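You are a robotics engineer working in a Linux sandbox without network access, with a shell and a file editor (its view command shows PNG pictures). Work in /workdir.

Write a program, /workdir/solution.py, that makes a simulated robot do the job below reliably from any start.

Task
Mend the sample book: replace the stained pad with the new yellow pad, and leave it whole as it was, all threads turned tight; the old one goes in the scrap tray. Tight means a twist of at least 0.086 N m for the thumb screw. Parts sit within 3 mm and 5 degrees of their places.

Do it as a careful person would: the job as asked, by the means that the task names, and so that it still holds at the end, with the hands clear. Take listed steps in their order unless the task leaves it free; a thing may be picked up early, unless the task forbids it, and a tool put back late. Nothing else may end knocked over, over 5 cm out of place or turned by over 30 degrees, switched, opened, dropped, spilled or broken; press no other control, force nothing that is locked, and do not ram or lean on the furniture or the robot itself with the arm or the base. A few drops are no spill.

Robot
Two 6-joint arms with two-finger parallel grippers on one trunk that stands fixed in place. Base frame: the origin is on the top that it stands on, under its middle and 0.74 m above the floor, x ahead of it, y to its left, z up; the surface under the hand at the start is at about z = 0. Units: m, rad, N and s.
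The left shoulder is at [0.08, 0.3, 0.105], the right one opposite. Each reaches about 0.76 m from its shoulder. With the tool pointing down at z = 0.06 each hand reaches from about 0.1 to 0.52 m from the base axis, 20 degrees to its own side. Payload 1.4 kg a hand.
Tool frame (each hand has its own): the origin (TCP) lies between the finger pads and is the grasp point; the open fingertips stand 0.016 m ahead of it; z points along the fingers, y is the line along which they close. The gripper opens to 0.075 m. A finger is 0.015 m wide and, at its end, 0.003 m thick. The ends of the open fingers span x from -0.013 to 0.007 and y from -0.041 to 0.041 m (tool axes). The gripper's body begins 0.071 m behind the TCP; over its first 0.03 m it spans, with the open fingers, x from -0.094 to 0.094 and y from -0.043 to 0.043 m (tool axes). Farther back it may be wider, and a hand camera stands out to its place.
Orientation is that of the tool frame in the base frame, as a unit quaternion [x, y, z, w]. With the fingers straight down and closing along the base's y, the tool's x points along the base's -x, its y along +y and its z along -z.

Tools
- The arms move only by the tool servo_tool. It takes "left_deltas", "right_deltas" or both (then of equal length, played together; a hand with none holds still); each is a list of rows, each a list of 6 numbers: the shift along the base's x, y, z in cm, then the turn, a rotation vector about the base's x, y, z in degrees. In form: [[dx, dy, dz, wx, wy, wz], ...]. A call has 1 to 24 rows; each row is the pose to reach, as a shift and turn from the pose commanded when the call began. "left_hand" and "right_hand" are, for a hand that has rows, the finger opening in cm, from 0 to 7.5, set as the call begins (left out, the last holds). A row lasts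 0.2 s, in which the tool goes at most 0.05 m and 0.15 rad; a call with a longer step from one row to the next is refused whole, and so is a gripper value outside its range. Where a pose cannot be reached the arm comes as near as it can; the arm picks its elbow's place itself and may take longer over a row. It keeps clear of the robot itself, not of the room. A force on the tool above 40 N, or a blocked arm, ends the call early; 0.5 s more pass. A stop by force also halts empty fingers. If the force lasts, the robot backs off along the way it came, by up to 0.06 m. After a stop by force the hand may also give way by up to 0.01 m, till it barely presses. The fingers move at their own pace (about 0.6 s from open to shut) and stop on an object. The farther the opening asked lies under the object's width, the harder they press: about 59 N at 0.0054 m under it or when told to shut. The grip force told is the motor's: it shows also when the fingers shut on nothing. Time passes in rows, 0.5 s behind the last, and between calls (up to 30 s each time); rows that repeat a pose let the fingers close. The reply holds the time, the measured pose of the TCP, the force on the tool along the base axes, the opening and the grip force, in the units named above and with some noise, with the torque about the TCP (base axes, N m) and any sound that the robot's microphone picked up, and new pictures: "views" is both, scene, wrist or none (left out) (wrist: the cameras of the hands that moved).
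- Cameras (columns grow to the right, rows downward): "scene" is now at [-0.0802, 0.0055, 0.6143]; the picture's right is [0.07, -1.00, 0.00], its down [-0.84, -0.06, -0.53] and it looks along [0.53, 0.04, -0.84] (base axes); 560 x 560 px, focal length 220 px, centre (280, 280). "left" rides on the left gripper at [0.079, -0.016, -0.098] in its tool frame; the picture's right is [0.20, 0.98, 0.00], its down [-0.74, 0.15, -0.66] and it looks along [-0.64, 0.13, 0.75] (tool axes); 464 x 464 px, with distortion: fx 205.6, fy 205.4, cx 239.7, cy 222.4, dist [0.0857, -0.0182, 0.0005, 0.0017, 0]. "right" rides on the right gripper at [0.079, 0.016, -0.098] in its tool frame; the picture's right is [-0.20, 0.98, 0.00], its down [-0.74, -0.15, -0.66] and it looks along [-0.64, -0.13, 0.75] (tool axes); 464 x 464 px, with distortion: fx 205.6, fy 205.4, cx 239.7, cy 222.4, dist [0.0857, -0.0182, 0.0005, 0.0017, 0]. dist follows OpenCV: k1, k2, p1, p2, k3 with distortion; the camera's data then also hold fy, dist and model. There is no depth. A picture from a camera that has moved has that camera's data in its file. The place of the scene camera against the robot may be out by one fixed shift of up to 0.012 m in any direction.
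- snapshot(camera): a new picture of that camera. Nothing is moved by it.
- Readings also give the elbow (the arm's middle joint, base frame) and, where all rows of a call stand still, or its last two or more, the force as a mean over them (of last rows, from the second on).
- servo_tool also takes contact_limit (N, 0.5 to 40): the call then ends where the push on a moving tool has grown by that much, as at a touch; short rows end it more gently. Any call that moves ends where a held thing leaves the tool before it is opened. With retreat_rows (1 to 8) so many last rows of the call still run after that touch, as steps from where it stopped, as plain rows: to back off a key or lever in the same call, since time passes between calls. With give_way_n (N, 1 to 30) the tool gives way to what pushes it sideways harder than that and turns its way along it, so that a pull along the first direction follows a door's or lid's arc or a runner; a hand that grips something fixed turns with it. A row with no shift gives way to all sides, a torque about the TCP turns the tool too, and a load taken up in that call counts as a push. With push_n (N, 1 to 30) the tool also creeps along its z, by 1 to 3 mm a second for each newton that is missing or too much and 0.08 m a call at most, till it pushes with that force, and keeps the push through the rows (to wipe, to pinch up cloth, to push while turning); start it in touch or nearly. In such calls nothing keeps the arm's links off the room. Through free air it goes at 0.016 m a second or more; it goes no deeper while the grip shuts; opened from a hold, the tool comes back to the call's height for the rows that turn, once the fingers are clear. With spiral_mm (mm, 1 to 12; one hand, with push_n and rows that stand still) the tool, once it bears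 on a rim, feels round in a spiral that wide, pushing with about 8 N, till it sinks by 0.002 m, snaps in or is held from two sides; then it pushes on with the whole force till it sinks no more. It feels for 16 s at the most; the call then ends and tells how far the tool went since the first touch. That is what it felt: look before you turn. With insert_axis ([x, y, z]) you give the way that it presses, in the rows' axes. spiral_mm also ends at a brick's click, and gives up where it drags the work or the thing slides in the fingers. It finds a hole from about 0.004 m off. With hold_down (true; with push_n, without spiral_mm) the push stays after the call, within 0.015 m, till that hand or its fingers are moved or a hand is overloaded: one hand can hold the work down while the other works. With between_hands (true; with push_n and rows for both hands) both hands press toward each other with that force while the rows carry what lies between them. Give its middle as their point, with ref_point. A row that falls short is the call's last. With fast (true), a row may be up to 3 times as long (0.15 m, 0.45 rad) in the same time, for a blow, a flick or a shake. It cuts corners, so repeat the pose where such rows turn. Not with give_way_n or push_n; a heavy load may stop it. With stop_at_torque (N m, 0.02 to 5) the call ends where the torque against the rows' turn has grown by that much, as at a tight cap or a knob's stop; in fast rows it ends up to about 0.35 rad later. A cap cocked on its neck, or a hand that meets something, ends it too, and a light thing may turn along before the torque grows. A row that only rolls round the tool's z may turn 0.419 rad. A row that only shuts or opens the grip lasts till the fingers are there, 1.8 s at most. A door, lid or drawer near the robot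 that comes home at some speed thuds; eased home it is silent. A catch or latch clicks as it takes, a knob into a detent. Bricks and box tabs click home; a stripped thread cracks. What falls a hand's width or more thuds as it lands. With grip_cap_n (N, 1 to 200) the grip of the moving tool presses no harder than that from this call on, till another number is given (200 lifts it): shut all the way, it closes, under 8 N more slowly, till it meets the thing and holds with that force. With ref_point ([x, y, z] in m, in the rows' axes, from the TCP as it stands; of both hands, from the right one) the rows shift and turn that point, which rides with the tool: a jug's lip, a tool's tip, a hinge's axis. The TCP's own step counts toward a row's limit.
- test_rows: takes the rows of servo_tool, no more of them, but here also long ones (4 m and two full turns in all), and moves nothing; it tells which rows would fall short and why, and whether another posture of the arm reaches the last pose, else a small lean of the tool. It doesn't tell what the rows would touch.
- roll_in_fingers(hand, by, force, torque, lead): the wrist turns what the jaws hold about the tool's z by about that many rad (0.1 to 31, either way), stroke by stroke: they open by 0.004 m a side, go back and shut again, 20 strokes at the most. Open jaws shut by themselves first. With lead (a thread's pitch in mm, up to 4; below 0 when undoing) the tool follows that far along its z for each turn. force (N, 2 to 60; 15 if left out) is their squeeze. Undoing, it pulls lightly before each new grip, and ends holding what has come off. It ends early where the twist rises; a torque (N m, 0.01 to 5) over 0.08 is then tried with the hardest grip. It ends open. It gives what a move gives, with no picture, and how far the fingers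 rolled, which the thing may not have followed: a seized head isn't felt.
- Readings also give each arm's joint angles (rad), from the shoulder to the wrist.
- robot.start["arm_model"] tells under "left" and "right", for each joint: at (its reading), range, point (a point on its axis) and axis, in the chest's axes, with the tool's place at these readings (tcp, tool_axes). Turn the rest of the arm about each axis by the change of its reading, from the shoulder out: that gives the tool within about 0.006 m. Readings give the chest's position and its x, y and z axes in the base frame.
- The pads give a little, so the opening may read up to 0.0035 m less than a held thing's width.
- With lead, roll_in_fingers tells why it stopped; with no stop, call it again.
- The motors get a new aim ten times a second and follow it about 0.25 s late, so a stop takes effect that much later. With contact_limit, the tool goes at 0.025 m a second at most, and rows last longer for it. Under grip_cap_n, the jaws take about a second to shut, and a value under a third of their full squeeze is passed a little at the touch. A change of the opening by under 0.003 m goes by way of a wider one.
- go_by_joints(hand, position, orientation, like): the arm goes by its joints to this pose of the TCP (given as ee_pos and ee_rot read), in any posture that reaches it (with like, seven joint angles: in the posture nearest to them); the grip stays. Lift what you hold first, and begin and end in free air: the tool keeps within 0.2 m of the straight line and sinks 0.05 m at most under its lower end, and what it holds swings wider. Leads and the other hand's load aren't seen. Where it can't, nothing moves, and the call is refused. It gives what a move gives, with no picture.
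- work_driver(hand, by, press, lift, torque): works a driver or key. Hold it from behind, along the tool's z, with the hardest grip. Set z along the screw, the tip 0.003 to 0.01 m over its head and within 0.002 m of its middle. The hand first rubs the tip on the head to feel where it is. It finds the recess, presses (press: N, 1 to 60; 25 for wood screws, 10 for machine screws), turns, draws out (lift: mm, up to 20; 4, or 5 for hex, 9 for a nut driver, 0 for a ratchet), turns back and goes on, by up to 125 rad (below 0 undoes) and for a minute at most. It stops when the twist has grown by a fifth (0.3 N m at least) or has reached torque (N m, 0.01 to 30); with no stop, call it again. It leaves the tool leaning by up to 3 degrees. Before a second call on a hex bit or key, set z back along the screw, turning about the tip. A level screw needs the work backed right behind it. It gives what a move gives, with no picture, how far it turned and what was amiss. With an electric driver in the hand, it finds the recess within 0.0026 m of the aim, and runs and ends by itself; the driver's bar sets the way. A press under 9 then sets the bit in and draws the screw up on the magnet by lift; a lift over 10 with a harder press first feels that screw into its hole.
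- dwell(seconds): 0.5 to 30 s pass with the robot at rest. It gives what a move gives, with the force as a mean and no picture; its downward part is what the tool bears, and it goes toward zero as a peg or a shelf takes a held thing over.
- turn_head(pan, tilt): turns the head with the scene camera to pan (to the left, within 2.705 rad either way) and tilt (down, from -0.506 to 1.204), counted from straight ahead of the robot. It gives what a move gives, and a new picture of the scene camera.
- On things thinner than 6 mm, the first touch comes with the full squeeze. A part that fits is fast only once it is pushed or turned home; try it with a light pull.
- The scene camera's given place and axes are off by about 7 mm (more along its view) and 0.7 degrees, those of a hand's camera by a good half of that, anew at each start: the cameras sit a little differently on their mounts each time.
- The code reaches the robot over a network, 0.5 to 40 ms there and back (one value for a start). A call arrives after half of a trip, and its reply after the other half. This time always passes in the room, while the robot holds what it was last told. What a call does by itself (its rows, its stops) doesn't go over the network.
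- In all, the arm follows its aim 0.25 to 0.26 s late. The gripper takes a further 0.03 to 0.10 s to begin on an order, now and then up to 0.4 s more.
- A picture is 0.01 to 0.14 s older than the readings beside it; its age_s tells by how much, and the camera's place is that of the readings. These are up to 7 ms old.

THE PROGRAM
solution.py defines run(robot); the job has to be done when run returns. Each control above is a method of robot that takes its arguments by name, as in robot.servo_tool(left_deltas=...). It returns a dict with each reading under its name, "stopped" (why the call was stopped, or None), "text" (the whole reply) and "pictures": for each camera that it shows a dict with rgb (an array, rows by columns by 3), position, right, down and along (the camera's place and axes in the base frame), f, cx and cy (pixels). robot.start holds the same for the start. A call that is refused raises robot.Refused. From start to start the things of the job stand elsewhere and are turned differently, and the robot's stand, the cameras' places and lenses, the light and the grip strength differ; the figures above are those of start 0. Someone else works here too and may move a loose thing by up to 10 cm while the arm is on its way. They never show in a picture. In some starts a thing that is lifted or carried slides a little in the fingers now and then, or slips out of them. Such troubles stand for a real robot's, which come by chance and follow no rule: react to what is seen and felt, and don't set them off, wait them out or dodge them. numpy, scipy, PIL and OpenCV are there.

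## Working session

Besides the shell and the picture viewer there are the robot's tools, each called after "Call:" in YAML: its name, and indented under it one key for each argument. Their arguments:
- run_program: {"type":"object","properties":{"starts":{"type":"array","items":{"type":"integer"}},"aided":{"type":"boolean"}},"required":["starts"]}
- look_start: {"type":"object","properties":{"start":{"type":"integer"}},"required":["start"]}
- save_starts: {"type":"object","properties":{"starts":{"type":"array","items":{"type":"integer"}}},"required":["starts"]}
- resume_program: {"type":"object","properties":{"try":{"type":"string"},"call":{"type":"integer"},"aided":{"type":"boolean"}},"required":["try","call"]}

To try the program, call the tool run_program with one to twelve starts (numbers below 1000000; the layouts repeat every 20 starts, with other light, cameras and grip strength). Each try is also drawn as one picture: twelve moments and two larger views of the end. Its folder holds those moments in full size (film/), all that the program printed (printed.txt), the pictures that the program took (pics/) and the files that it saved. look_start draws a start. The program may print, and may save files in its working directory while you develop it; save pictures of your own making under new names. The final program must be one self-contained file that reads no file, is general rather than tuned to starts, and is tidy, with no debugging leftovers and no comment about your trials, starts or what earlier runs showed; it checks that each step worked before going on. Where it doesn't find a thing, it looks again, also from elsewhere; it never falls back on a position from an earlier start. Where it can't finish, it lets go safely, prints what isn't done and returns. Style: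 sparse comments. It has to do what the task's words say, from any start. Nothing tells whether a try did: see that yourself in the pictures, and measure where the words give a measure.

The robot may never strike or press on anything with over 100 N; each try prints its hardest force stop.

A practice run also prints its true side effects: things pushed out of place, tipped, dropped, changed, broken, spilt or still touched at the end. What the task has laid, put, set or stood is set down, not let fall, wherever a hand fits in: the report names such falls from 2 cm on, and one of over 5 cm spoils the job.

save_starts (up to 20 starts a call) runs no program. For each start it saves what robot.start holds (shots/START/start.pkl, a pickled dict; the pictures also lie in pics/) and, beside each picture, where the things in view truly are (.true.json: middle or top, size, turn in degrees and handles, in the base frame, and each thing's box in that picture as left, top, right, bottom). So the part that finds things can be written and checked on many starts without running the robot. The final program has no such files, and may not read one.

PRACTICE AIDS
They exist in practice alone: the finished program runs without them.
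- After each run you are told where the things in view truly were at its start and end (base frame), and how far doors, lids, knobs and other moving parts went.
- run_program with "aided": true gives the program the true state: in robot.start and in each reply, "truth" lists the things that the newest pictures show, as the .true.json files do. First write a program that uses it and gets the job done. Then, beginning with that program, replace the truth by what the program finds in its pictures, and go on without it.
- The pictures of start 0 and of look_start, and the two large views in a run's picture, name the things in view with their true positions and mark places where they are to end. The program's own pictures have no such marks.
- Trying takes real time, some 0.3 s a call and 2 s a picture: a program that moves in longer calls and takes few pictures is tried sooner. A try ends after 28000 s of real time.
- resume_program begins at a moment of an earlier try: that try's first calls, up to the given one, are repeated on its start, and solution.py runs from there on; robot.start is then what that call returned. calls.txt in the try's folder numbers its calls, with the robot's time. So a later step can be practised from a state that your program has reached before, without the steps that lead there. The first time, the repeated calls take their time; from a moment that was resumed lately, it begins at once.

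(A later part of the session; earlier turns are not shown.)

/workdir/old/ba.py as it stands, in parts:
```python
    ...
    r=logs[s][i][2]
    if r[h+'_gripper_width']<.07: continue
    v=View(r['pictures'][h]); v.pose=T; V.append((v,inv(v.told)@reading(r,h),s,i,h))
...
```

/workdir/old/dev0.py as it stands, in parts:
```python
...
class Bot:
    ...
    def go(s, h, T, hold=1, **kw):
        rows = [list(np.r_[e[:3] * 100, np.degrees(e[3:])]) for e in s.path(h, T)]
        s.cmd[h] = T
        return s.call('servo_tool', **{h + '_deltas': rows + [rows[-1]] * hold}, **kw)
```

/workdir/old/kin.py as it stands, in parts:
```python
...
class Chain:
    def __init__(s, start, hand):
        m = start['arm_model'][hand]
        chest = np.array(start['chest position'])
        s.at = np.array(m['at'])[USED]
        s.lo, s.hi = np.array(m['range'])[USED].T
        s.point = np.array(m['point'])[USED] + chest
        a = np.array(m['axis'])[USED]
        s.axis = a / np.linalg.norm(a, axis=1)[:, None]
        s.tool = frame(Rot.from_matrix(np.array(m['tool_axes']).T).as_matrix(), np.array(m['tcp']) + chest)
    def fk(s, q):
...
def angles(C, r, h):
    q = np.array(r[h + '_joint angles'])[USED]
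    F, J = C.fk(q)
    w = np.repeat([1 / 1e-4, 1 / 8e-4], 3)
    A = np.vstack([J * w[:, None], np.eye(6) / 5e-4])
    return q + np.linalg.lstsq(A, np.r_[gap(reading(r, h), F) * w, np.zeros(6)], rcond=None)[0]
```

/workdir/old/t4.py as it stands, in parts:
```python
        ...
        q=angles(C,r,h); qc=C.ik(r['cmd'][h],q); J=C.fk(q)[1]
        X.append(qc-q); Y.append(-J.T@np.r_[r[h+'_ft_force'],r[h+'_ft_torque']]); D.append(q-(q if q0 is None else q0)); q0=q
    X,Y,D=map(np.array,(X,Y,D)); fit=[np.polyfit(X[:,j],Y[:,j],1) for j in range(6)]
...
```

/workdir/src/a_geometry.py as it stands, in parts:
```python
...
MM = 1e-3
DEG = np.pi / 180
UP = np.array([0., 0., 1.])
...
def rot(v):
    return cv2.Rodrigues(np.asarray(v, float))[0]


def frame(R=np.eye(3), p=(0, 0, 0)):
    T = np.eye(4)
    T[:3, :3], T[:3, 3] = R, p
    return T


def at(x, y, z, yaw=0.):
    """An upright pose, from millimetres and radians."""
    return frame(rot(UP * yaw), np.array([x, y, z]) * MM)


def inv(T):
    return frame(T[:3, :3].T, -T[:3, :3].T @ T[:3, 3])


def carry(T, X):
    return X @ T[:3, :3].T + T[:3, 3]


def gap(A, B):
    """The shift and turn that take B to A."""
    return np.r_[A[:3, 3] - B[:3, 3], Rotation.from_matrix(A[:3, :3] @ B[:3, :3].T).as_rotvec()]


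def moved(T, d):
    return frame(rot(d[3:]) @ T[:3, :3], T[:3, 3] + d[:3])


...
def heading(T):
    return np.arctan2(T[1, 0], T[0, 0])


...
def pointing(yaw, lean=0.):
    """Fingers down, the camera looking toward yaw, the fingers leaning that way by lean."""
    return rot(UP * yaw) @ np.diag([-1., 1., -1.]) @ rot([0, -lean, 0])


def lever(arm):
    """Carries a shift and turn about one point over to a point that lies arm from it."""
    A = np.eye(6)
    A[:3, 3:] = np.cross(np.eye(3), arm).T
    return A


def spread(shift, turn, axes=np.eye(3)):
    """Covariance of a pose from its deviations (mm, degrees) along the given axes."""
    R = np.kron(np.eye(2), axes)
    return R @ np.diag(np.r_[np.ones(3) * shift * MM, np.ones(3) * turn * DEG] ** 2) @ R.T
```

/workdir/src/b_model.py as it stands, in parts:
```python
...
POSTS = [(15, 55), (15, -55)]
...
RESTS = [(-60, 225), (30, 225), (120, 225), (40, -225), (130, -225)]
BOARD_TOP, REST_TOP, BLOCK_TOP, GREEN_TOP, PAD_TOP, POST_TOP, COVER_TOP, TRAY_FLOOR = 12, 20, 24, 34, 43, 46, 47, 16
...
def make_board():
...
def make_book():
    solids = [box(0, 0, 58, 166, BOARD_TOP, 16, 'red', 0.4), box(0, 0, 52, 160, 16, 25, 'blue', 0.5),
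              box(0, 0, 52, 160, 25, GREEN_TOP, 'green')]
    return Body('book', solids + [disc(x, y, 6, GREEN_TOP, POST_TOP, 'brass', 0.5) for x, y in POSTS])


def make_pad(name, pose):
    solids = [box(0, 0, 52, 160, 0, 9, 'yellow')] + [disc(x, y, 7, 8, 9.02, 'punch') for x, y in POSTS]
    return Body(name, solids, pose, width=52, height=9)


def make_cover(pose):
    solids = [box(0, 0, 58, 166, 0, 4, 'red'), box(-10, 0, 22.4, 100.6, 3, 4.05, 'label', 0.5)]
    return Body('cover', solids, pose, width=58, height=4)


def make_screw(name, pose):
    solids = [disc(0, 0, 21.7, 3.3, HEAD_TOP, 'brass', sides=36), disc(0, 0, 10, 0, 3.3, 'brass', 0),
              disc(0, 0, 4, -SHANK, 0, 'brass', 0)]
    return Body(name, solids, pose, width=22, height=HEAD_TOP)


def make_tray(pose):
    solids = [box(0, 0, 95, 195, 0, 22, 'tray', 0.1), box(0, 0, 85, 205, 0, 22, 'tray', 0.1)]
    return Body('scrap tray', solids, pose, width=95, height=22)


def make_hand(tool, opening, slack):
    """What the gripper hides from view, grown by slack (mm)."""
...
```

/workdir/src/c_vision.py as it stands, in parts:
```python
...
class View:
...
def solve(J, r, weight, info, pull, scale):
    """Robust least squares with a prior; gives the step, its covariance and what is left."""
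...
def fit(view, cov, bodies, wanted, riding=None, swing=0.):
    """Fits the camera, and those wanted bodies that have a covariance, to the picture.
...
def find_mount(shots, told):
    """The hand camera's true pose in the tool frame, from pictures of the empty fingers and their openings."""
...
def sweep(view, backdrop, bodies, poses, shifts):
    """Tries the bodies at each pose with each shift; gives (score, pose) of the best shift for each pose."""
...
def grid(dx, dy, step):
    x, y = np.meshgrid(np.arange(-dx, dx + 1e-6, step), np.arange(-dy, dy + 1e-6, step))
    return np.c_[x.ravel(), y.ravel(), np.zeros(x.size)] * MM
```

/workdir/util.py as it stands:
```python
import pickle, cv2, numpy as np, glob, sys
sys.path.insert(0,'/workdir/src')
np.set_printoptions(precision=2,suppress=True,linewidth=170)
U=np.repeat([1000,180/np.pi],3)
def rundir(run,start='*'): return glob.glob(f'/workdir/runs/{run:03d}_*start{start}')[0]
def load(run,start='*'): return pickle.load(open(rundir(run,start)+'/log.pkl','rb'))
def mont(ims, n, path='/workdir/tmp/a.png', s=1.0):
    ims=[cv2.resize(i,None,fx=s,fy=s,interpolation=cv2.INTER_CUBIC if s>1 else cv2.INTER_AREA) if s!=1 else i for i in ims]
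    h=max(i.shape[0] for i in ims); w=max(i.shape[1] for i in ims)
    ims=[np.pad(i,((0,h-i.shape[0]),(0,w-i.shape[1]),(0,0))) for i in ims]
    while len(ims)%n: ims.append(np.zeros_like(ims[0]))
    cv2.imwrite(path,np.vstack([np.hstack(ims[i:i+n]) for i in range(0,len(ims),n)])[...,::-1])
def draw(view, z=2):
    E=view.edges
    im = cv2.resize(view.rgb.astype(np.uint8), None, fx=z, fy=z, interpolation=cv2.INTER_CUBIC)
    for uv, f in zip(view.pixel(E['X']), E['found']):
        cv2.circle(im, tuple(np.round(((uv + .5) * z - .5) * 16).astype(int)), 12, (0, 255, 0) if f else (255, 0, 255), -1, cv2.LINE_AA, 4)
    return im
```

```bash
cd /workdir; cat > src/d_arm.py <<'EOF'
from c_vision import *
# ---------------------------------------------------------------- moving

JOINTS = [0, 1, 3, 4, 5, 6]
FRICTION = np.array([6, 19, 16, 10, 10, 12]) * 1e-3     # rad by which each joint trails its command
SHAKE = FRICTION * [1, 1, -1, 1, 1, 1]
TIP = 16 * MM


class Trouble(Exception):
    pass


class Chain:
    """The arm's kinematics as the motors read them, in the base frame."""

    def __init__(self, start, hand):
        model = start['arm_model'][hand]
        chest = frame(np.array(start['chest axes']).T, start['chest position'])
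        self.rest = np.array(model['at'])[JOINTS]
        self.low, self.high = np.array(model['range'])[JOINTS].T
        self.points = carry(chest, np.array(model['point'])[JOINTS])
        axes = np.array(model['axis'])[JOINTS] @ chest[:3, :3].T
        self.axes = axes / np.linalg.norm(axes, axis=1)[:, None]
        self.tool = chest @ frame(Rotation.from_matrix(np.array(model['tool_axes']).T).as_matrix(), model['tcp'])

    def forward(self, q):
        T, axes, points = np.eye(4), np.zeros((6, 3)), np.zeros((6, 3))
        for j, (axis, point, turn) in enumerate(zip(self.axes, self.points, q - self.rest)):
            axes[j], points[j] = T[:3, :3] @ axis, carry(T, point)
            R = rot(axis * turn)
            T = T @ frame(R, point - R @ point)
        T = T @ self.tool
        return T, np.vstack([np.cross(axes, T[:3, 3] - points).T, axes.T])

    def margin(self, q):
        return -1. if q is None else min((q - self.low).min(), (self.high - q).min())


class Arm:
    """One arm. error holds its joint offsets, its shift against the board and its sag, learnt from pictures."""

    def __init__(self, job, name):
        self.job, self.name, self.side = job, name, 1 if name == 'left' else -1
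        self.chain = Chain(job.robot.start, name)
        self.error = np.zeros(13)
        self.cov = np.diag(np.r_[np.array([1.2, 1.5, 1.5, 2, 2, 2.5]) * DEG, 0.012, 0.012, 0.002,
                                 0.05, 0.1, 0.3, 0.3] ** 2)
        self.q = self.mount = self.held = self.grip = self.rest_load = None
        self.shots = []
        self.read(job.robot.start)
        self.anchor()
        self.rest_load = self.load(*self.chain.forward(self.q))

    def read(self, reply):
        self.told = frame(Rotation.from_quat(reply[self.name + '_ee_rot']).as_matrix(), reply[self.name + '_ee_pos'])
        self.opening = reply[self.name + '_gripper_width']
        self.force = np.array(reply.get(self.name + '_mean force', reply[self.name + '_ft_force']))
        q = np.array(reply[self.name + '_joint angles'])[JOINTS]
        T, J = self.chain.forward(q)
        w = np.repeat([1e4, 1.2e3], 3)
        q = q + np.linalg.lstsq(np.vstack([J * w[:, None], 2e3 * np.eye(6)]),
                                np.r_[gap(self.told, T) * w, np.zeros(6)], rcond=None)[0]
        if self.q is not None:
            step = np.abs(q - self.q)
            self.cov[:6, :6] += np.diag((np.minimum(step, 0.002) * (step > 0.0008) + 0.008 * step) ** 2)
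        self.q = q

    def anchor(self):
        """Takes the commanded pose to be where the arm stands, as after a call that moved it by itself."""
        self.aim, self.bias, self.sure = self.chain.forward(self.q)[0], np.zeros(6), False

    @staticmethod
    def load(T, J):
        return (J[2] + np.cross(J[3:].T, T[:3, :3] @ [-0.04, 0, -0.11])[:, 2])[1:5]

    def model(self, q):
        """True tool pose at these readings, with its derivatives by the joints and by the error terms."""
        load = self.load(*self.chain.forward(q)) - self.rest_load
        T, J = self.chain.forward(q + self.error[:6] + np.r_[0, load * self.error[9:], 0])
        J = np.kron(np.eye(2), self.job.base[:3, :3]) @ J
        return (frame(p=self.error[6:9]) @ self.job.base @ T, J,
                np.hstack([J, np.eye(6)[:, :3], J[:, 1:5] * load]))

    @property
    def tool(self):
        return self.model(self.q)[0]

    def joints_for(self, T, q=None):
        q = np.array(self.chain.rest if q is None else q)
        for _ in range(30):
            now, J, _ = self.model(q)
            miss = gap(T, now)
            if np.abs(miss).max() < 2e-5:
                return q
            d = np.linalg.solve(J.T @ J + 1e-6 * np.eye(6), J.T @ miss)
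            q += d * min(1, 0.5 / np.abs(d).max())
        return None

    def margin(self, T):
        return self.chain.margin(self.joints_for(T))

    def bearing(self, point):
        d = point - carry(self.job.base, self.chain.points[0])
        return np.arctan2(d[1], d[0])

    def eased(self, T, q=None, margin=0.035):
        """Joints for T, leaning the tool outward as far as the reach asks for."""
        axis = rot(UP * self.bearing(T[:3, 3])) @ [0, -1, 0]
        for lean in np.arange(0, 30, 1.5) * DEG:
            found = self.joints_for(frame(rot(axis * lean) @ T[:3, :3], T[:3, 3]), q)
            if self.chain.margin(found) >= margin:
                return found
        raise Trouble(f'the {self.name} arm cannot reach its goal')

    def play(self, path, opening=None, picture=False, **options):
        """Commands these joint positions in turn, as rows of servo_tool."""
        poses = [self.aim]
        for q in path:
            T = self.chain.forward(np.clip(q + self.bias, self.chain.low + 0.004, self.chain.high - 0.004))[0]
            before, d = poses[-1], gap(T, poses[-1])
            n = int(max(np.linalg.norm(d[:3]) / 0.045, np.linalg.norm(d[3:]) / 0.14)) + 1
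            poses += [moved(before, d * (k + 1) / n) for k in range(n)]
        if opening is not None:
            options[self.name + '_hand'] = round(float(np.clip(opening * 100, 0, 7.5)), 2)
        for i in range(1, len(poses), 20):
            part = poses[i:i + 20]
            options[self.name + '_deltas'] = [(gap(T, self.aim) * np.repeat([100, 1 / DEG], 3)).tolist() for T in part]
            if picture and i + 20 >= len(poses):
                options['views'] = 'wrist'
            reply = self.job.call('servo_tool', **options)
            self.aim = part[-1]
            if reply['stopped'] or 'short by' in reply['text']:
                self.anchor()
            if reply['stopped']:
                raise Trouble(f"the {self.name} arm was stopped: {reply['stopped']}")
        return reply

    def follow(self, path, **options):
        """Goes along a joint path, leading each joint by its friction."""
        path = np.array([self.q, *path])
        lead = 0.8 * FRICTION * np.tanh(np.diff(path, axis=0) / 0.0015)
        rows = path[1:] + lead
        return self.play([*rows, rows[-1], path[-1]], **options)

    def line(self, T, speed=0.02):
        """A joint path that takes the tool straight to T, at about speed (m a row)."""
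        start, end = self.tool, self.eased(T)
        length = max(np.linalg.norm(T[:3, 3] - start[:3, 3]), 0.2 * np.abs(end - self.q).max())
        n = int(1.5 * length / speed) + 2
        path = [self.q]
        for t in (1 - np.cos(np.pi * np.arange(1, n) / n)) / 2:
            R = self.model(self.q + t * (end - self.q))[0][:3, :3]
            path.append(self.eased(frame(R, start[:3, 3] + t * (T[:3, 3] - start[:3, 3])), path[-1], 0.01))
        return path[1:] + [end]

    def glide(self, T, speed=0.02, **options):
        return self.follow(self.line(T, speed), **options)

    def shake(self, q, rows=8, **options):
        """Works the joints through their friction with a fading dither, so that they come to rest at q."""
        amounts = np.linspace(1.05, 0.65, rows) * (-1) ** np.arange(rows) * self.job.luck.choice([-1, 1])
        return self.play([q + a * SHAKE for a in amounts] + [q], **options)

    def miss(self, T, span):
        """The farthest that points within span of the tool lie from where they would at T."""
        d = gap(T, self.tool)
        return np.linalg.norm(d[:3]) + span * np.linalg.norm(d[3:])

    def settle(self, T, tolerance, span=0.03, tries=6):
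        """In free air, brings the readings to those of T."""
        q = self.eased(T, margin=0.02)
        T = self.model(q)[0]
        for _ in range(tries):
            if self.sure and self.miss(T, span) < tolerance:
                break
            self.shake(q)
            self.bias += (q - self.q) * (0.35 if self.sure else 0.9)
            self.sure = True

    def stay(self, rows=2, **options):
        """Holds the commanded pose, as when only the fingers move."""
        options[self.name + '_deltas'] = [[0] * 6] * rows
        return self.job.call('servo_tool', **options)

    def set_fingers(self, opening, **options):
        return self.stay(3, **{self.name + '_hand': round(float(opening * 100), 2)}, **options)

    def camera(self):
        """Expected pose of the hand's camera, and how it depends on the error terms."""
        T, _, G = self.model(self.q)
        return T @ self.mount, lever(T[:3, :3] @ self.mount[:3, 3]) @ G

    def learn(self, pose, cov):
        """Takes in a fitted camera pose."""
        for _ in range(2):
            expected, G = self.camera()
            S = G @ self.cov @ G.T + 1e-10 * np.eye(6)
            K = self.cov @ G.T @ np.linalg.inv(S)
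            self.error = self.error + K @ gap(pose, expected)
        self.cov = self.cov - K @ (S - cov) @ K.T
EOF
cat > src/e_world.py <<'EOF'
from d_arm import *
# ---------------------------------------------------------------- keeping track

class World:
    def __init__(self, robot):
        self.robot, self.luck = robot, np.random.default_rng(0)
        self.board, self.book = make_board(), make_book()
        self.old, self.new = make_pad('stained pad', at(0, 0, GREEN_TOP)), make_pad('new pad', at(*RESTS[0], REST_TOP))
        self.cover, self.tray = make_cover(at(0, 0, PAD_TOP)), make_tray(at(-55, -225, BOARD_TOP))
        self.screws = [make_screw(f'{side} thumb screw', at(x, y, COVER_TOP))
                       for side, (x, y) in zip(('left', 'right'), POSTS)]
        self.things = [self.old, self.new, self.cover, self.tray, *self.screws]
        self.bodies = [self.board, self.book, *self.things]
        self.base = np.eye(4)
        self.arms = [Arm(self, 'left'), Arm(self, 'right')]
        self.left, self.right = self.arms

    def call(self, control, **arguments):
        reply = getattr(self.robot, control)(**arguments)
        if 'left_ee_pos' in reply:
            for arm in self.arms:
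                arm.read(reply)
                if arm.held:
                    arm.held.pose = arm.tool @ arm.grip
        return reply

    def find_board(self):
        picture = self.robot.start['pictures']['scene']
        for pan, dip in ((0, 1), (0.4, 0.9), (-0.4, 0.9), (None, None)):
            view = View(picture)
            found = sweep(view, [], self.bodies, [at(310, 0, 0, a * DEG) for a in range(-20, 21, 4)], grid(130, 250, 6))
            if found:
                view.pose = inv(found[0][1]) @ view.told
                fit(view, spread(np.array([12, 12, 7]), np.array([0.7, 0.7, 3])), self.bodies, self.bodies)
                if self.board.seen > 0.45:
                    where, eye = view.told @ inv(view.pose), view.told[:3, 3]
                    ray = where[:3, 3] - eye
                    self.base = inv(frame(rot(UP * heading(where)), eye - ray * eye[2] / ray[2]))
                    return
            if pan is not None:
                picture = self.call('turn_head', pan=pan, tilt=dip)['pictures']['scene']
        raise Trouble('the work board was not found')

    def calibrate(self, arm, picture):
        """Adds a picture of the empty fingers to those from which the camera's mount is found."""
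        view = View(picture)
        arm.shots.append((view, arm.opening))
        arm.mount, share = find_mount(arm.shots, inv(arm.told) @ view.told)
        return share

    def look(self, arm, loose=(), picture=None):
        """Takes a picture with the hand's camera; updates the arm, what it holds and the loose bodies."""
        picture = picture or self.call('snapshot', camera=arm.name)['pictures'][arm.name]
        view = View(picture)
        view.pose, G = arm.camera()
        cov = G @ arm.cov @ G.T + 1e-10 * np.eye(6)
        hand = make_hand(arm.tool, arm.opening, 1.2)
        hands = [hand] + [make_hand(other.tool, other.opening, 8) for other in self.arms if other is not arm]
        for body in self.things:
            body.cov = spread(np.array([1.5, 1.5, 0.2]), np.array([0.2, 0.2, 1])) if body in loose else None
        riding = [hand]
        if arm.held:
            arm.held.pose = arm.tool @ arm.grip
            arm.held.cov = spread(np.array([1.5, 0.5, 1]), np.array([1, 2, 1]), arm.tool[:3, :3])
            riding.append(arm.held)
        wanted = [self.board, self.book] + [b for b in self.things if b.cov is not None]
        doubt = 2.5 * np.sqrt(np.trace(cov[3:, 3:]) / 3 + np.trace(cov[:3, :3]) / 0.12)
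        cov = fit(view, cov, self.bodies + hands, wanted, riding, min(doubt, 0.2) if doubt > 0.035 else 0)
        arm.learn(view.pose, cov)
        if arm.held:
            arm.grip = arm.mount @ inv(view.pose) @ arm.held.pose
        return view
EOF
cat > dev.py <<'EOF'
"""development wrapper: logs calls, fits and checkpoints"""
import sys, os, pickle, time
sys.path.insert(0, '/workdir'); sys.path.insert(0, '/workdir/src')
from util import *
class Rec:
    def __init__(s, robot):
        s._r = robot; s.start = robot.start; s.Refused = robot.Refused; s.n = 0; s.truth = robot.start.get('truth'); s.t = 0
        s.log = []
    def __getattr__(s, name):
        if name.startswith('_'): raise AttributeError(name)
        def f(**kw):
            r = getattr(s._r, name)(**kw); s.n += 1; s.t = r.get('time_s', s.t)
            if r.get('truth'): s.truth = r['truth']
            s.log.append((s.n, name, kw, {k: v for k, v in r.items() if k != 'pictures'}))
            return r
        return f
def note(*a):
    with open('notes.txt', 'a') as f: print(*a, file=f)
def extra(r):
    return [l for l in r['text'].split('\n') if not any(l.startswith(p) for p in ('time_s', 'left_', 'right_', 'chest', 'head pan'))]
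def mixin(Base):
    class Dev(Base):
        def look(self, arm, *a, **kw):
            before = arm.tool
            v = super().look(arm, *a, **kw); R = self.robot
            os.makedirs('fit', exist_ok=True)
            cv2.imwrite(f'fit/{R.n:04d}.jpg', draw(v)[:680, :, ::-1], [1, 90])
            w = [b for b in self.bodies if b.cov is not None or b in (self.board, self.book)]
            note(R.n, 'look', arm.name[0], 'tool', arm.tool[:3, 3] * 1000, 'jump', (gap(arm.tool, before) * U).round(1), ' '.join('%s:%d/%.2f' % (b.name[:7], b.shown, b.seen) for b in w))
            return v
        def true(self, body):
            """true pose numbers in the board frame"""
            T = self.robot.truth or []
            name = {'new pad': 'yellow pad', 'cover': 'titled cover'}.get(body.name, 'thumb screw' if 'screw' in body.name else body.name)
            c = [t for t in T if t['name'] == name and 'centre' in t]
            if not c: return None
            t = min(c, key=lambda t: np.linalg.norm(np.array(t['centre']) - self.origin - body.pose[:3, 3]))
            return (np.array(t['centre']) - self.origin) * 1000, t['yaw'] + 90, t['tilt']
        def tell(self, body):
            mid = body.pose @ [0, 0, .0025 if 'screw' in body.name else body.height / 2, 1]
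            note(self.robot.n, body.name, 'est', mid[:3] * 1000, (Rotation.from_matrix(body.pose[:3, :3]).as_rotvec() * U[3:]).round(1), 'true', self.true(body))
        def save(self, tag):
            R = self.robot; self.robot = None; shots = [a.shots for a in self.arms]
            for a in self.arms: a.shots = []
            cls = self.__class__; self.__class__ = Base
            pickle.dump(self, open(f'state_{tag}.pkl', 'wb'))
            self.__class__ = cls; self.robot = R
            for a, s in zip(self.arms, shots): a.shots = s
            note(R.n, 'CHECKPOINT', tag, 't=%.0f' % R.t)
    return Dev
from scipy.spatial.transform import Rotation
from a_geometry import gap
def begin(Base, robot, state=None):
    R = Rec(robot); Dev = mixin(Base)
    if state:
        w = pickle.load(open(state, 'rb')); w.__class__ = Dev; w.robot = R
    else:
        w = Dev(R)
        w.origin = np.array([t for t in R.truth if t['name'] == 'back cover'][0]['centre']) * [1, 1, 0] if R.truth else None
    return w
def end(w):
    pickle.dump(w.robot.log, open('log.pkl', 'wb'))
EOF
cat > solution.py <<'EOF'
import sys; sys.path.insert(0, '/workdir')
from dev import *
from e_world import *
def run(robot):
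    w = begin(World, robot); t0 = time.time()
    try:
        w.find_board()
        a = w.left
        note(w.calibrate(a, robot.start['pictures']['left']))
        w.look(a, picture=robot.start['pictures']['left'])
        for T in [frame(pointing(-20 * DEG), (0.0, 0.19, 0.12)), frame(pointing(-40 * DEG), (0.015, 0.055, 0.11))]:
            a.glide(T)
            p = w.call('snapshot', camera='left')['pictures']['left']
            note(w.calibrate(a, p), a.mount[:3, 3] * 1000)
            w.look(a, picture=p)
        s = w.screws[0]
        yaw = a.bearing(s.pose[:3, 3])
        for z, tol in ((90, 1), (66.5, .7), (66.5, .7)):
            T = frame(pointing(yaw), (0.015, 0.055, z * MM))
            a.glide(T, 0.008, opening=0.04); note('glide', gap(a.tool, T) * U)
            a.settle(T, tol * MM); note(w.robot.n, 'settle', gap(a.tool, T) * U)
            w.look(a, [s, w.cover]); w.tell(s); w.tell(w.cover)
        w.save('grip')
        for k in range(4):
            r = w.call('roll_in_fingers', hand='left', by=-6.3, lead=-0.7, force=25)
            note(extra(r), r['time_s'], r['left_gripper_width']); a.anchor()
            w.look(a, [s, w.cover]); w.tell(s); note(gap(a.tool, T) * U, time.time() - t0)
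            if a.opening < .024: break
    finally:
        end(w)
EOF
```

```text
(no output)
```

Call:
run_program:
  starts: [1]
  aided: true

```text
start 1: the program ran to its end; ended at 155 s after 30 calls; force stops 0; side effects: samples screw0 is still touched; picture: runs/008_start1/film.png
truly, at the start (base frame, m): blue pad middle [0.332, 0.023, 0.02], turned -90.0 degrees; green pad middle [0.332, 0.023, 0.029], turned -90.0 degrees; yellow pad middle [0.272, 0.248, 0.025], turned -90.0 degrees; titled cover middle [0.332, 0.023, 0.045], turned -90.0 degrees; thumb screw middle [0.347, 0.078, 0.049], turned -90.0 degrees; thumb screw middle [0.347, -0.032, 0.049], turned -90.0 degrees; stained pad middle [0.332, 0.023, 0.038], turned -90.0 degrees; scrap tray top [0.277, -0.202, 0.016], turned -90.0 degrees; scrap tray middle [0.277, -0.202, 0.023], turned -90.0 degrees; grey work board middle [0.357, 0.023, 0.012], turned -90.0 degrees; back cover middle [0.332, 0.023, 0.029], turned -90.0 degrees; leaflet middle [0.634, 0.02, 0.133], turned -87.0 degrees; blue paste cloth middle [0.282, -0.62, 0.027], its own corners [[0.344, -0.62, 0.015], [0.302, -0.696, 0.006], [0.351, -0.654, 0.006], [0.242, -0.529, 0.001]], 20% lying open; rag tray middle [0.387, -0.632, 0.007], turned -90.0 degrees; yellow duster middle [0.514, -0.643, 0.024], its own corners [[0.421, -0.615, 0.007], [0.455, -0.665, 0.006], [0.565, -0.721, 0.006], [0.52, -0.542, 0.016]], 25% lying open
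truly, at the end (base frame, m): blue pad middle [0.333, 0.023, 0.021], turned -90.0 degrees; green pad middle [0.333, 0.023, 0.03], turned -90.0 degrees; yellow pad middle [0.272, 0.248, 0.025], turned -90.0 degrees; titled cover middle [0.333, 0.022, 0.046], turned -90.0 degrees; thumb screw middle [0.348, 0.078, 0.05], turned 7.0 degrees; thumb screw middle [0.348, -0.032, 0.05], turned -89.0 degrees; stained pad middle [0.333, 0.023, 0.039], turned -90.0 degrees; scrap tray top [0.277, -0.202, 0.016], turned -90.0 degrees; back cover middle [0.333, 0.023, 0.03], turned -90.0 degrees; grey work board middle [0.357, 0.023, 0.012], turned -90.0 degrees; scrap tray middle [0.277, -0.202, 0.023], turned -90.0 degrees; leaflet middle [0.634, 0.02, 0.133], turned -87.0 degrees; blue paste cloth middle [0.282, -0.62, 0.027], its own corners [[0.344, -0.62, 0.015], [0.302, -0.696, 0.006], [0.351, -0.654, 0.006], [0.242, -0.529, 0.001]], 20% lying open; rag tray middle [0.387, -0.632, 0.007], turned -90.0 degrees; yellow duster middle [0.514, -0.643, 0.024], its own corners [[0.421, -0.615, 0.007], [0.455, -0.665, 0.006], [0.565, -0.721, 0.006], [0.52, -0.542, 0.016]], 25% lying open
```

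```bash
cd /workdir; cat $(ls -d runs/* | tail -1)/notes.txt
```

```text
0.7727272727272727
0 look l tool [ 62.87 269.08 118.94] jump [ 0.2 -8.   1.8  0.   1.8  0.8] work bo:227/0.89 book:0/0.00
0.8068181818181818 [  81.66  -14.99 -103.28]
2 look l tool [ -0.68 192.34 118.24] jump [-0.9  3.1 -1.1  0.1  0.2  0. ] work bo:273/0.79 book:103/0.71
0.821969696969697 [  81.49  -14.98 -103.33]
4 look l tool [ 14.85  56.83 107.44] jump [-0.2 -0.2 -2.4  0.3  0.2  0. ] work bo:290/0.84 book:38/0.92
glide [ 0.51  0.47  1.91 -0.26 -0.05 -0.03]
11 settle [-1.52  0.25 -1.91  0.13  0.13 -0.03]
12 look l tool [13.49 55.08 88.01] jump [ 0.  -0.2 -0.1  0.1 -0.1 -0.2] work bo:337/0.88 book:59/0.95 cover:95/0.96 left th:34/0.59
12 left thumb screw est [13.97 55.29 49.48] [ 0. -0. -0.] true (array([15., 55., 49.]), 0.0, 0)
12 cover est [ 0.32  0.1  44.98] [0. 0. 0.] true (array([ 0.,  0., 45.]), 0.0, 0)
glide [ 0.68 -1.08  2.11 -0.   -0.21 -0.1 ]
17 settle [-0.15 -0.21 -0.27  0.15 -0.05 -0.09]
18 look l tool [14.5  54.37 65.95] jump [-0.3 -0.4 -0.3  0.  -0.  -0.1] work bo:305/0.85 book:107/0.97 cover:87/0.86 left th:37/0.62
18 left thumb screw est [15.14 54.47 49.5 ] [-0.  0.  0.] true (array([15., 55., 49.]), 0.0, 0)
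18 cover est [ 0.19  0.29 44.95] [0.1 0.  0.2] true (array([ 0.,  0., 45.]), 0.0, 0)
glide [ 0.1  -0.4  -0.51  0.07 -0.12 -0.08]
25 settle [-0.66  0.15 -0.9   0.16  0.11 -0.06]
26 look l tool [13.91 55.13 65.38] jump [-0.4 -0.  -0.2  0.1 -0.  -0.1] work bo:306/0.85 book:107/0.97 cover:91/0.84 left th:37/0.54
26 left thumb screw est [15.04 54.49 49.5 ] [-0.  0.  0.] true (array([15., 55., 49.]), 0.0, 0)
26 cover est [ 0.18  0.11 44.91] [0.1 0.  0.2] true (array([ 0.,  0., 45.]), 0.0, 0)
26 CHECKPOINT grip t=50
['fingers rolled: -1.99', 'strokes: 5'] 129.3 0.0744
28 look l tool [14.78 52.01 64.29] jump [ 0.3 -2.5  2.1 -0.3 -0.2 -0.1] work bo:170/0.68 book:0/0.00 cover:163/0.82 left th:43/0.77
28 left thumb screw est [14.57 54.29 49.48] [-0.  0.  0.] true (array([16., 54., 50.]), 96.0, 0)
[ -0.22  -2.99  -2.21   0.46   1.99 124.77] 140.4550929069519
['fingers rolled: -0.052', 'strokes: 3', 'stopped: the arm has no room for the strokes'] 154.6 0.0205
30 look l tool [15.73 51.57 64.74] jump [-0.2 -0.7 -0.1 -0.1  0.2  0.1] work bo:161/0.69 book:0/0.00 cover:118/1.00 left th:16/0.75
30 left thumb screw est [14.99 54.75 49.48] [-0.  0.  0.] true (array([16., 55., 50.]), 97.0, 2)
[  0.73  -3.43  -1.76   1.02   2.8  124.83] 173.699364900589
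```

```bash
cd /workdir; python3 -c "
from util import *
d=rundir(8)
mont([cv2.imread(d+'/fit/%04d.jpg'%n)[100:640,150:800,::-1] for n in (12,26,28,30)],2)
L=load(8)
for n,name,kw,r in L[-4:]:
    if name!='snapshot': print(name,kw,[l for l in r['text'].split('\n') if l.startswith('left')])
"
```

```text
roll_in_fingers {'hand': 'left', 'by': -6.3, 'lead': -0.7, 'force': 25} ['left_ee_pos: [0.347, 0.0715, 0.0663]', 'left_ee_rot: [-0.681, 0.732, -0.018, -0.011]', 'left_ft_force: [-0.8, 1.5, -0.8]', 'left_mean force: [-0.52, 0.21, 0.01]', 'left_ft_torque: [0.01, 0.01, 0.03]', 'left_gripper_width: 0.0744', 'left_gripper_force: 0.1', 'left_joint angles: [0.552, 0.271, 0.0, 1.759, 1.082, 1.539, 2.051]', 'left_elbow: [0.137, 0.2523, 0.3585]']
roll_in_fingers {'hand': 'left', 'by': -6.3, 'lead': -0.7, 'force': 25} ['left_ee_pos: [0.3482, 0.0718, 0.0668]', 'left_ee_rot: [-0.681, 0.732, -0.017, -0.017]', 'left_ft_force: [3.6, -3.5, 1.6]', 'left_ft_torque: [0.03, -0.07, -0.09]', 'left_gripper_width: 0.0205', 'left_gripper_force: 24.0', 'left_joint angles: [0.545, 0.279, 0.0, 1.749, 1.091, 1.531, 2.044]', 'left_elbow: [0.14, 0.2522, 0.3589]']
```

View /workdir/tmp/a.png

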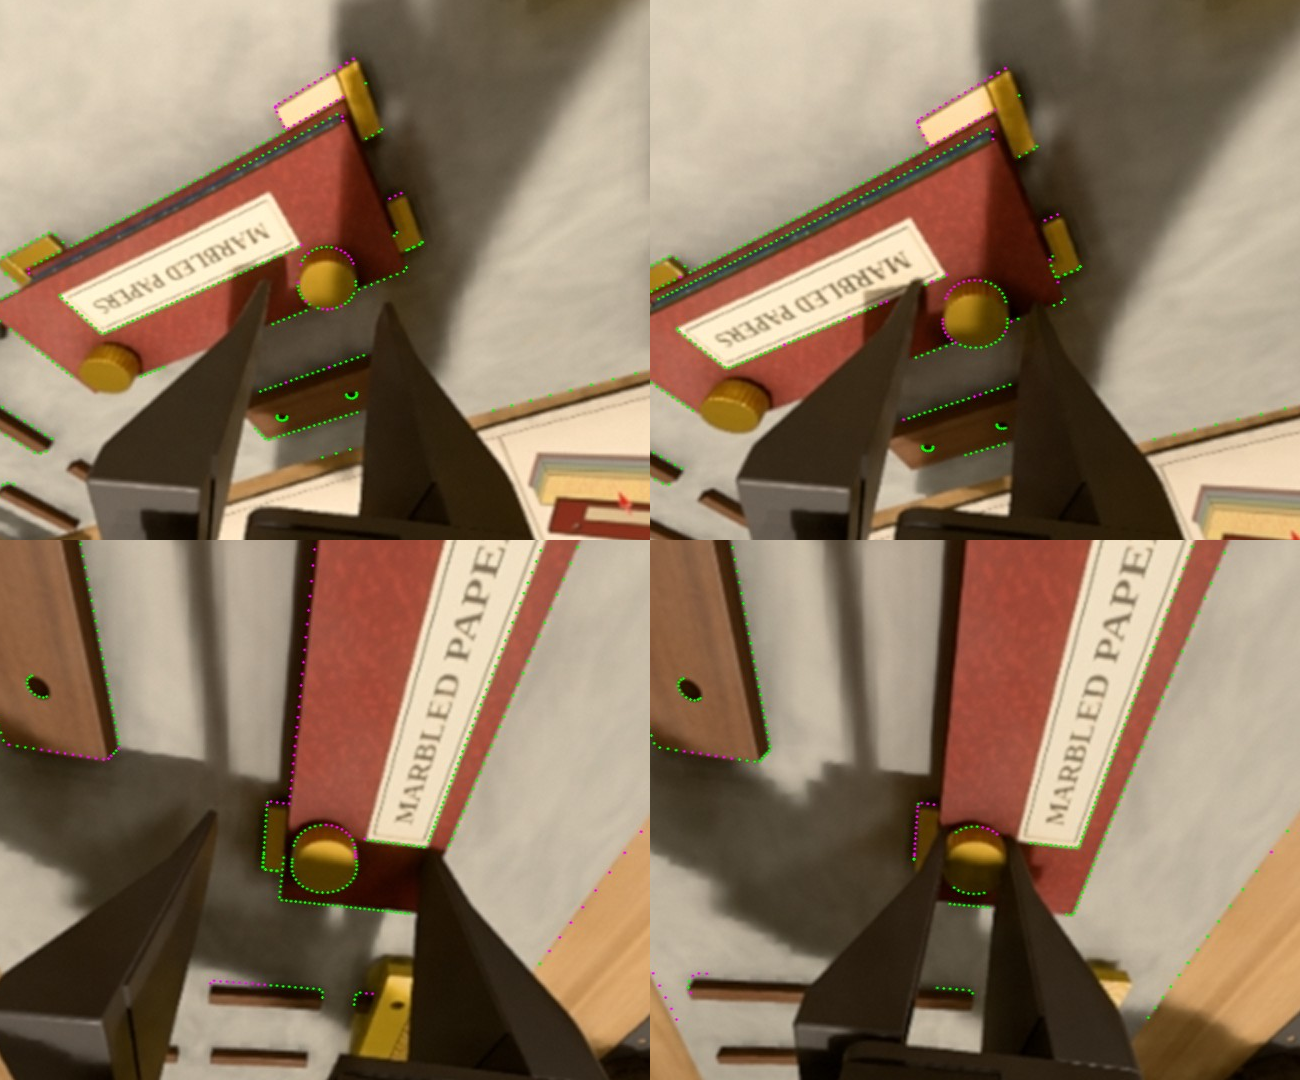

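```bash
cd /workdir && ls && wc -l src/* dev.py util.py solution.py && cat src/a_geometry.py src/b_model.py
```

```text
__pycache__
dev.py
old
pics
runs
shots
solution.py
src
start0
tmp
util.py
      0 src/__pycache__
     77 src/a_geometry.py
    129 src/b_model.py
    269 src/c_vision.py
    201 src/d_arm.py
     72 src/e_world.py
     62 dev.py
     18 util.py
     30 solution.py
    858 totalwc: src/__pycache__: Is a directory
```

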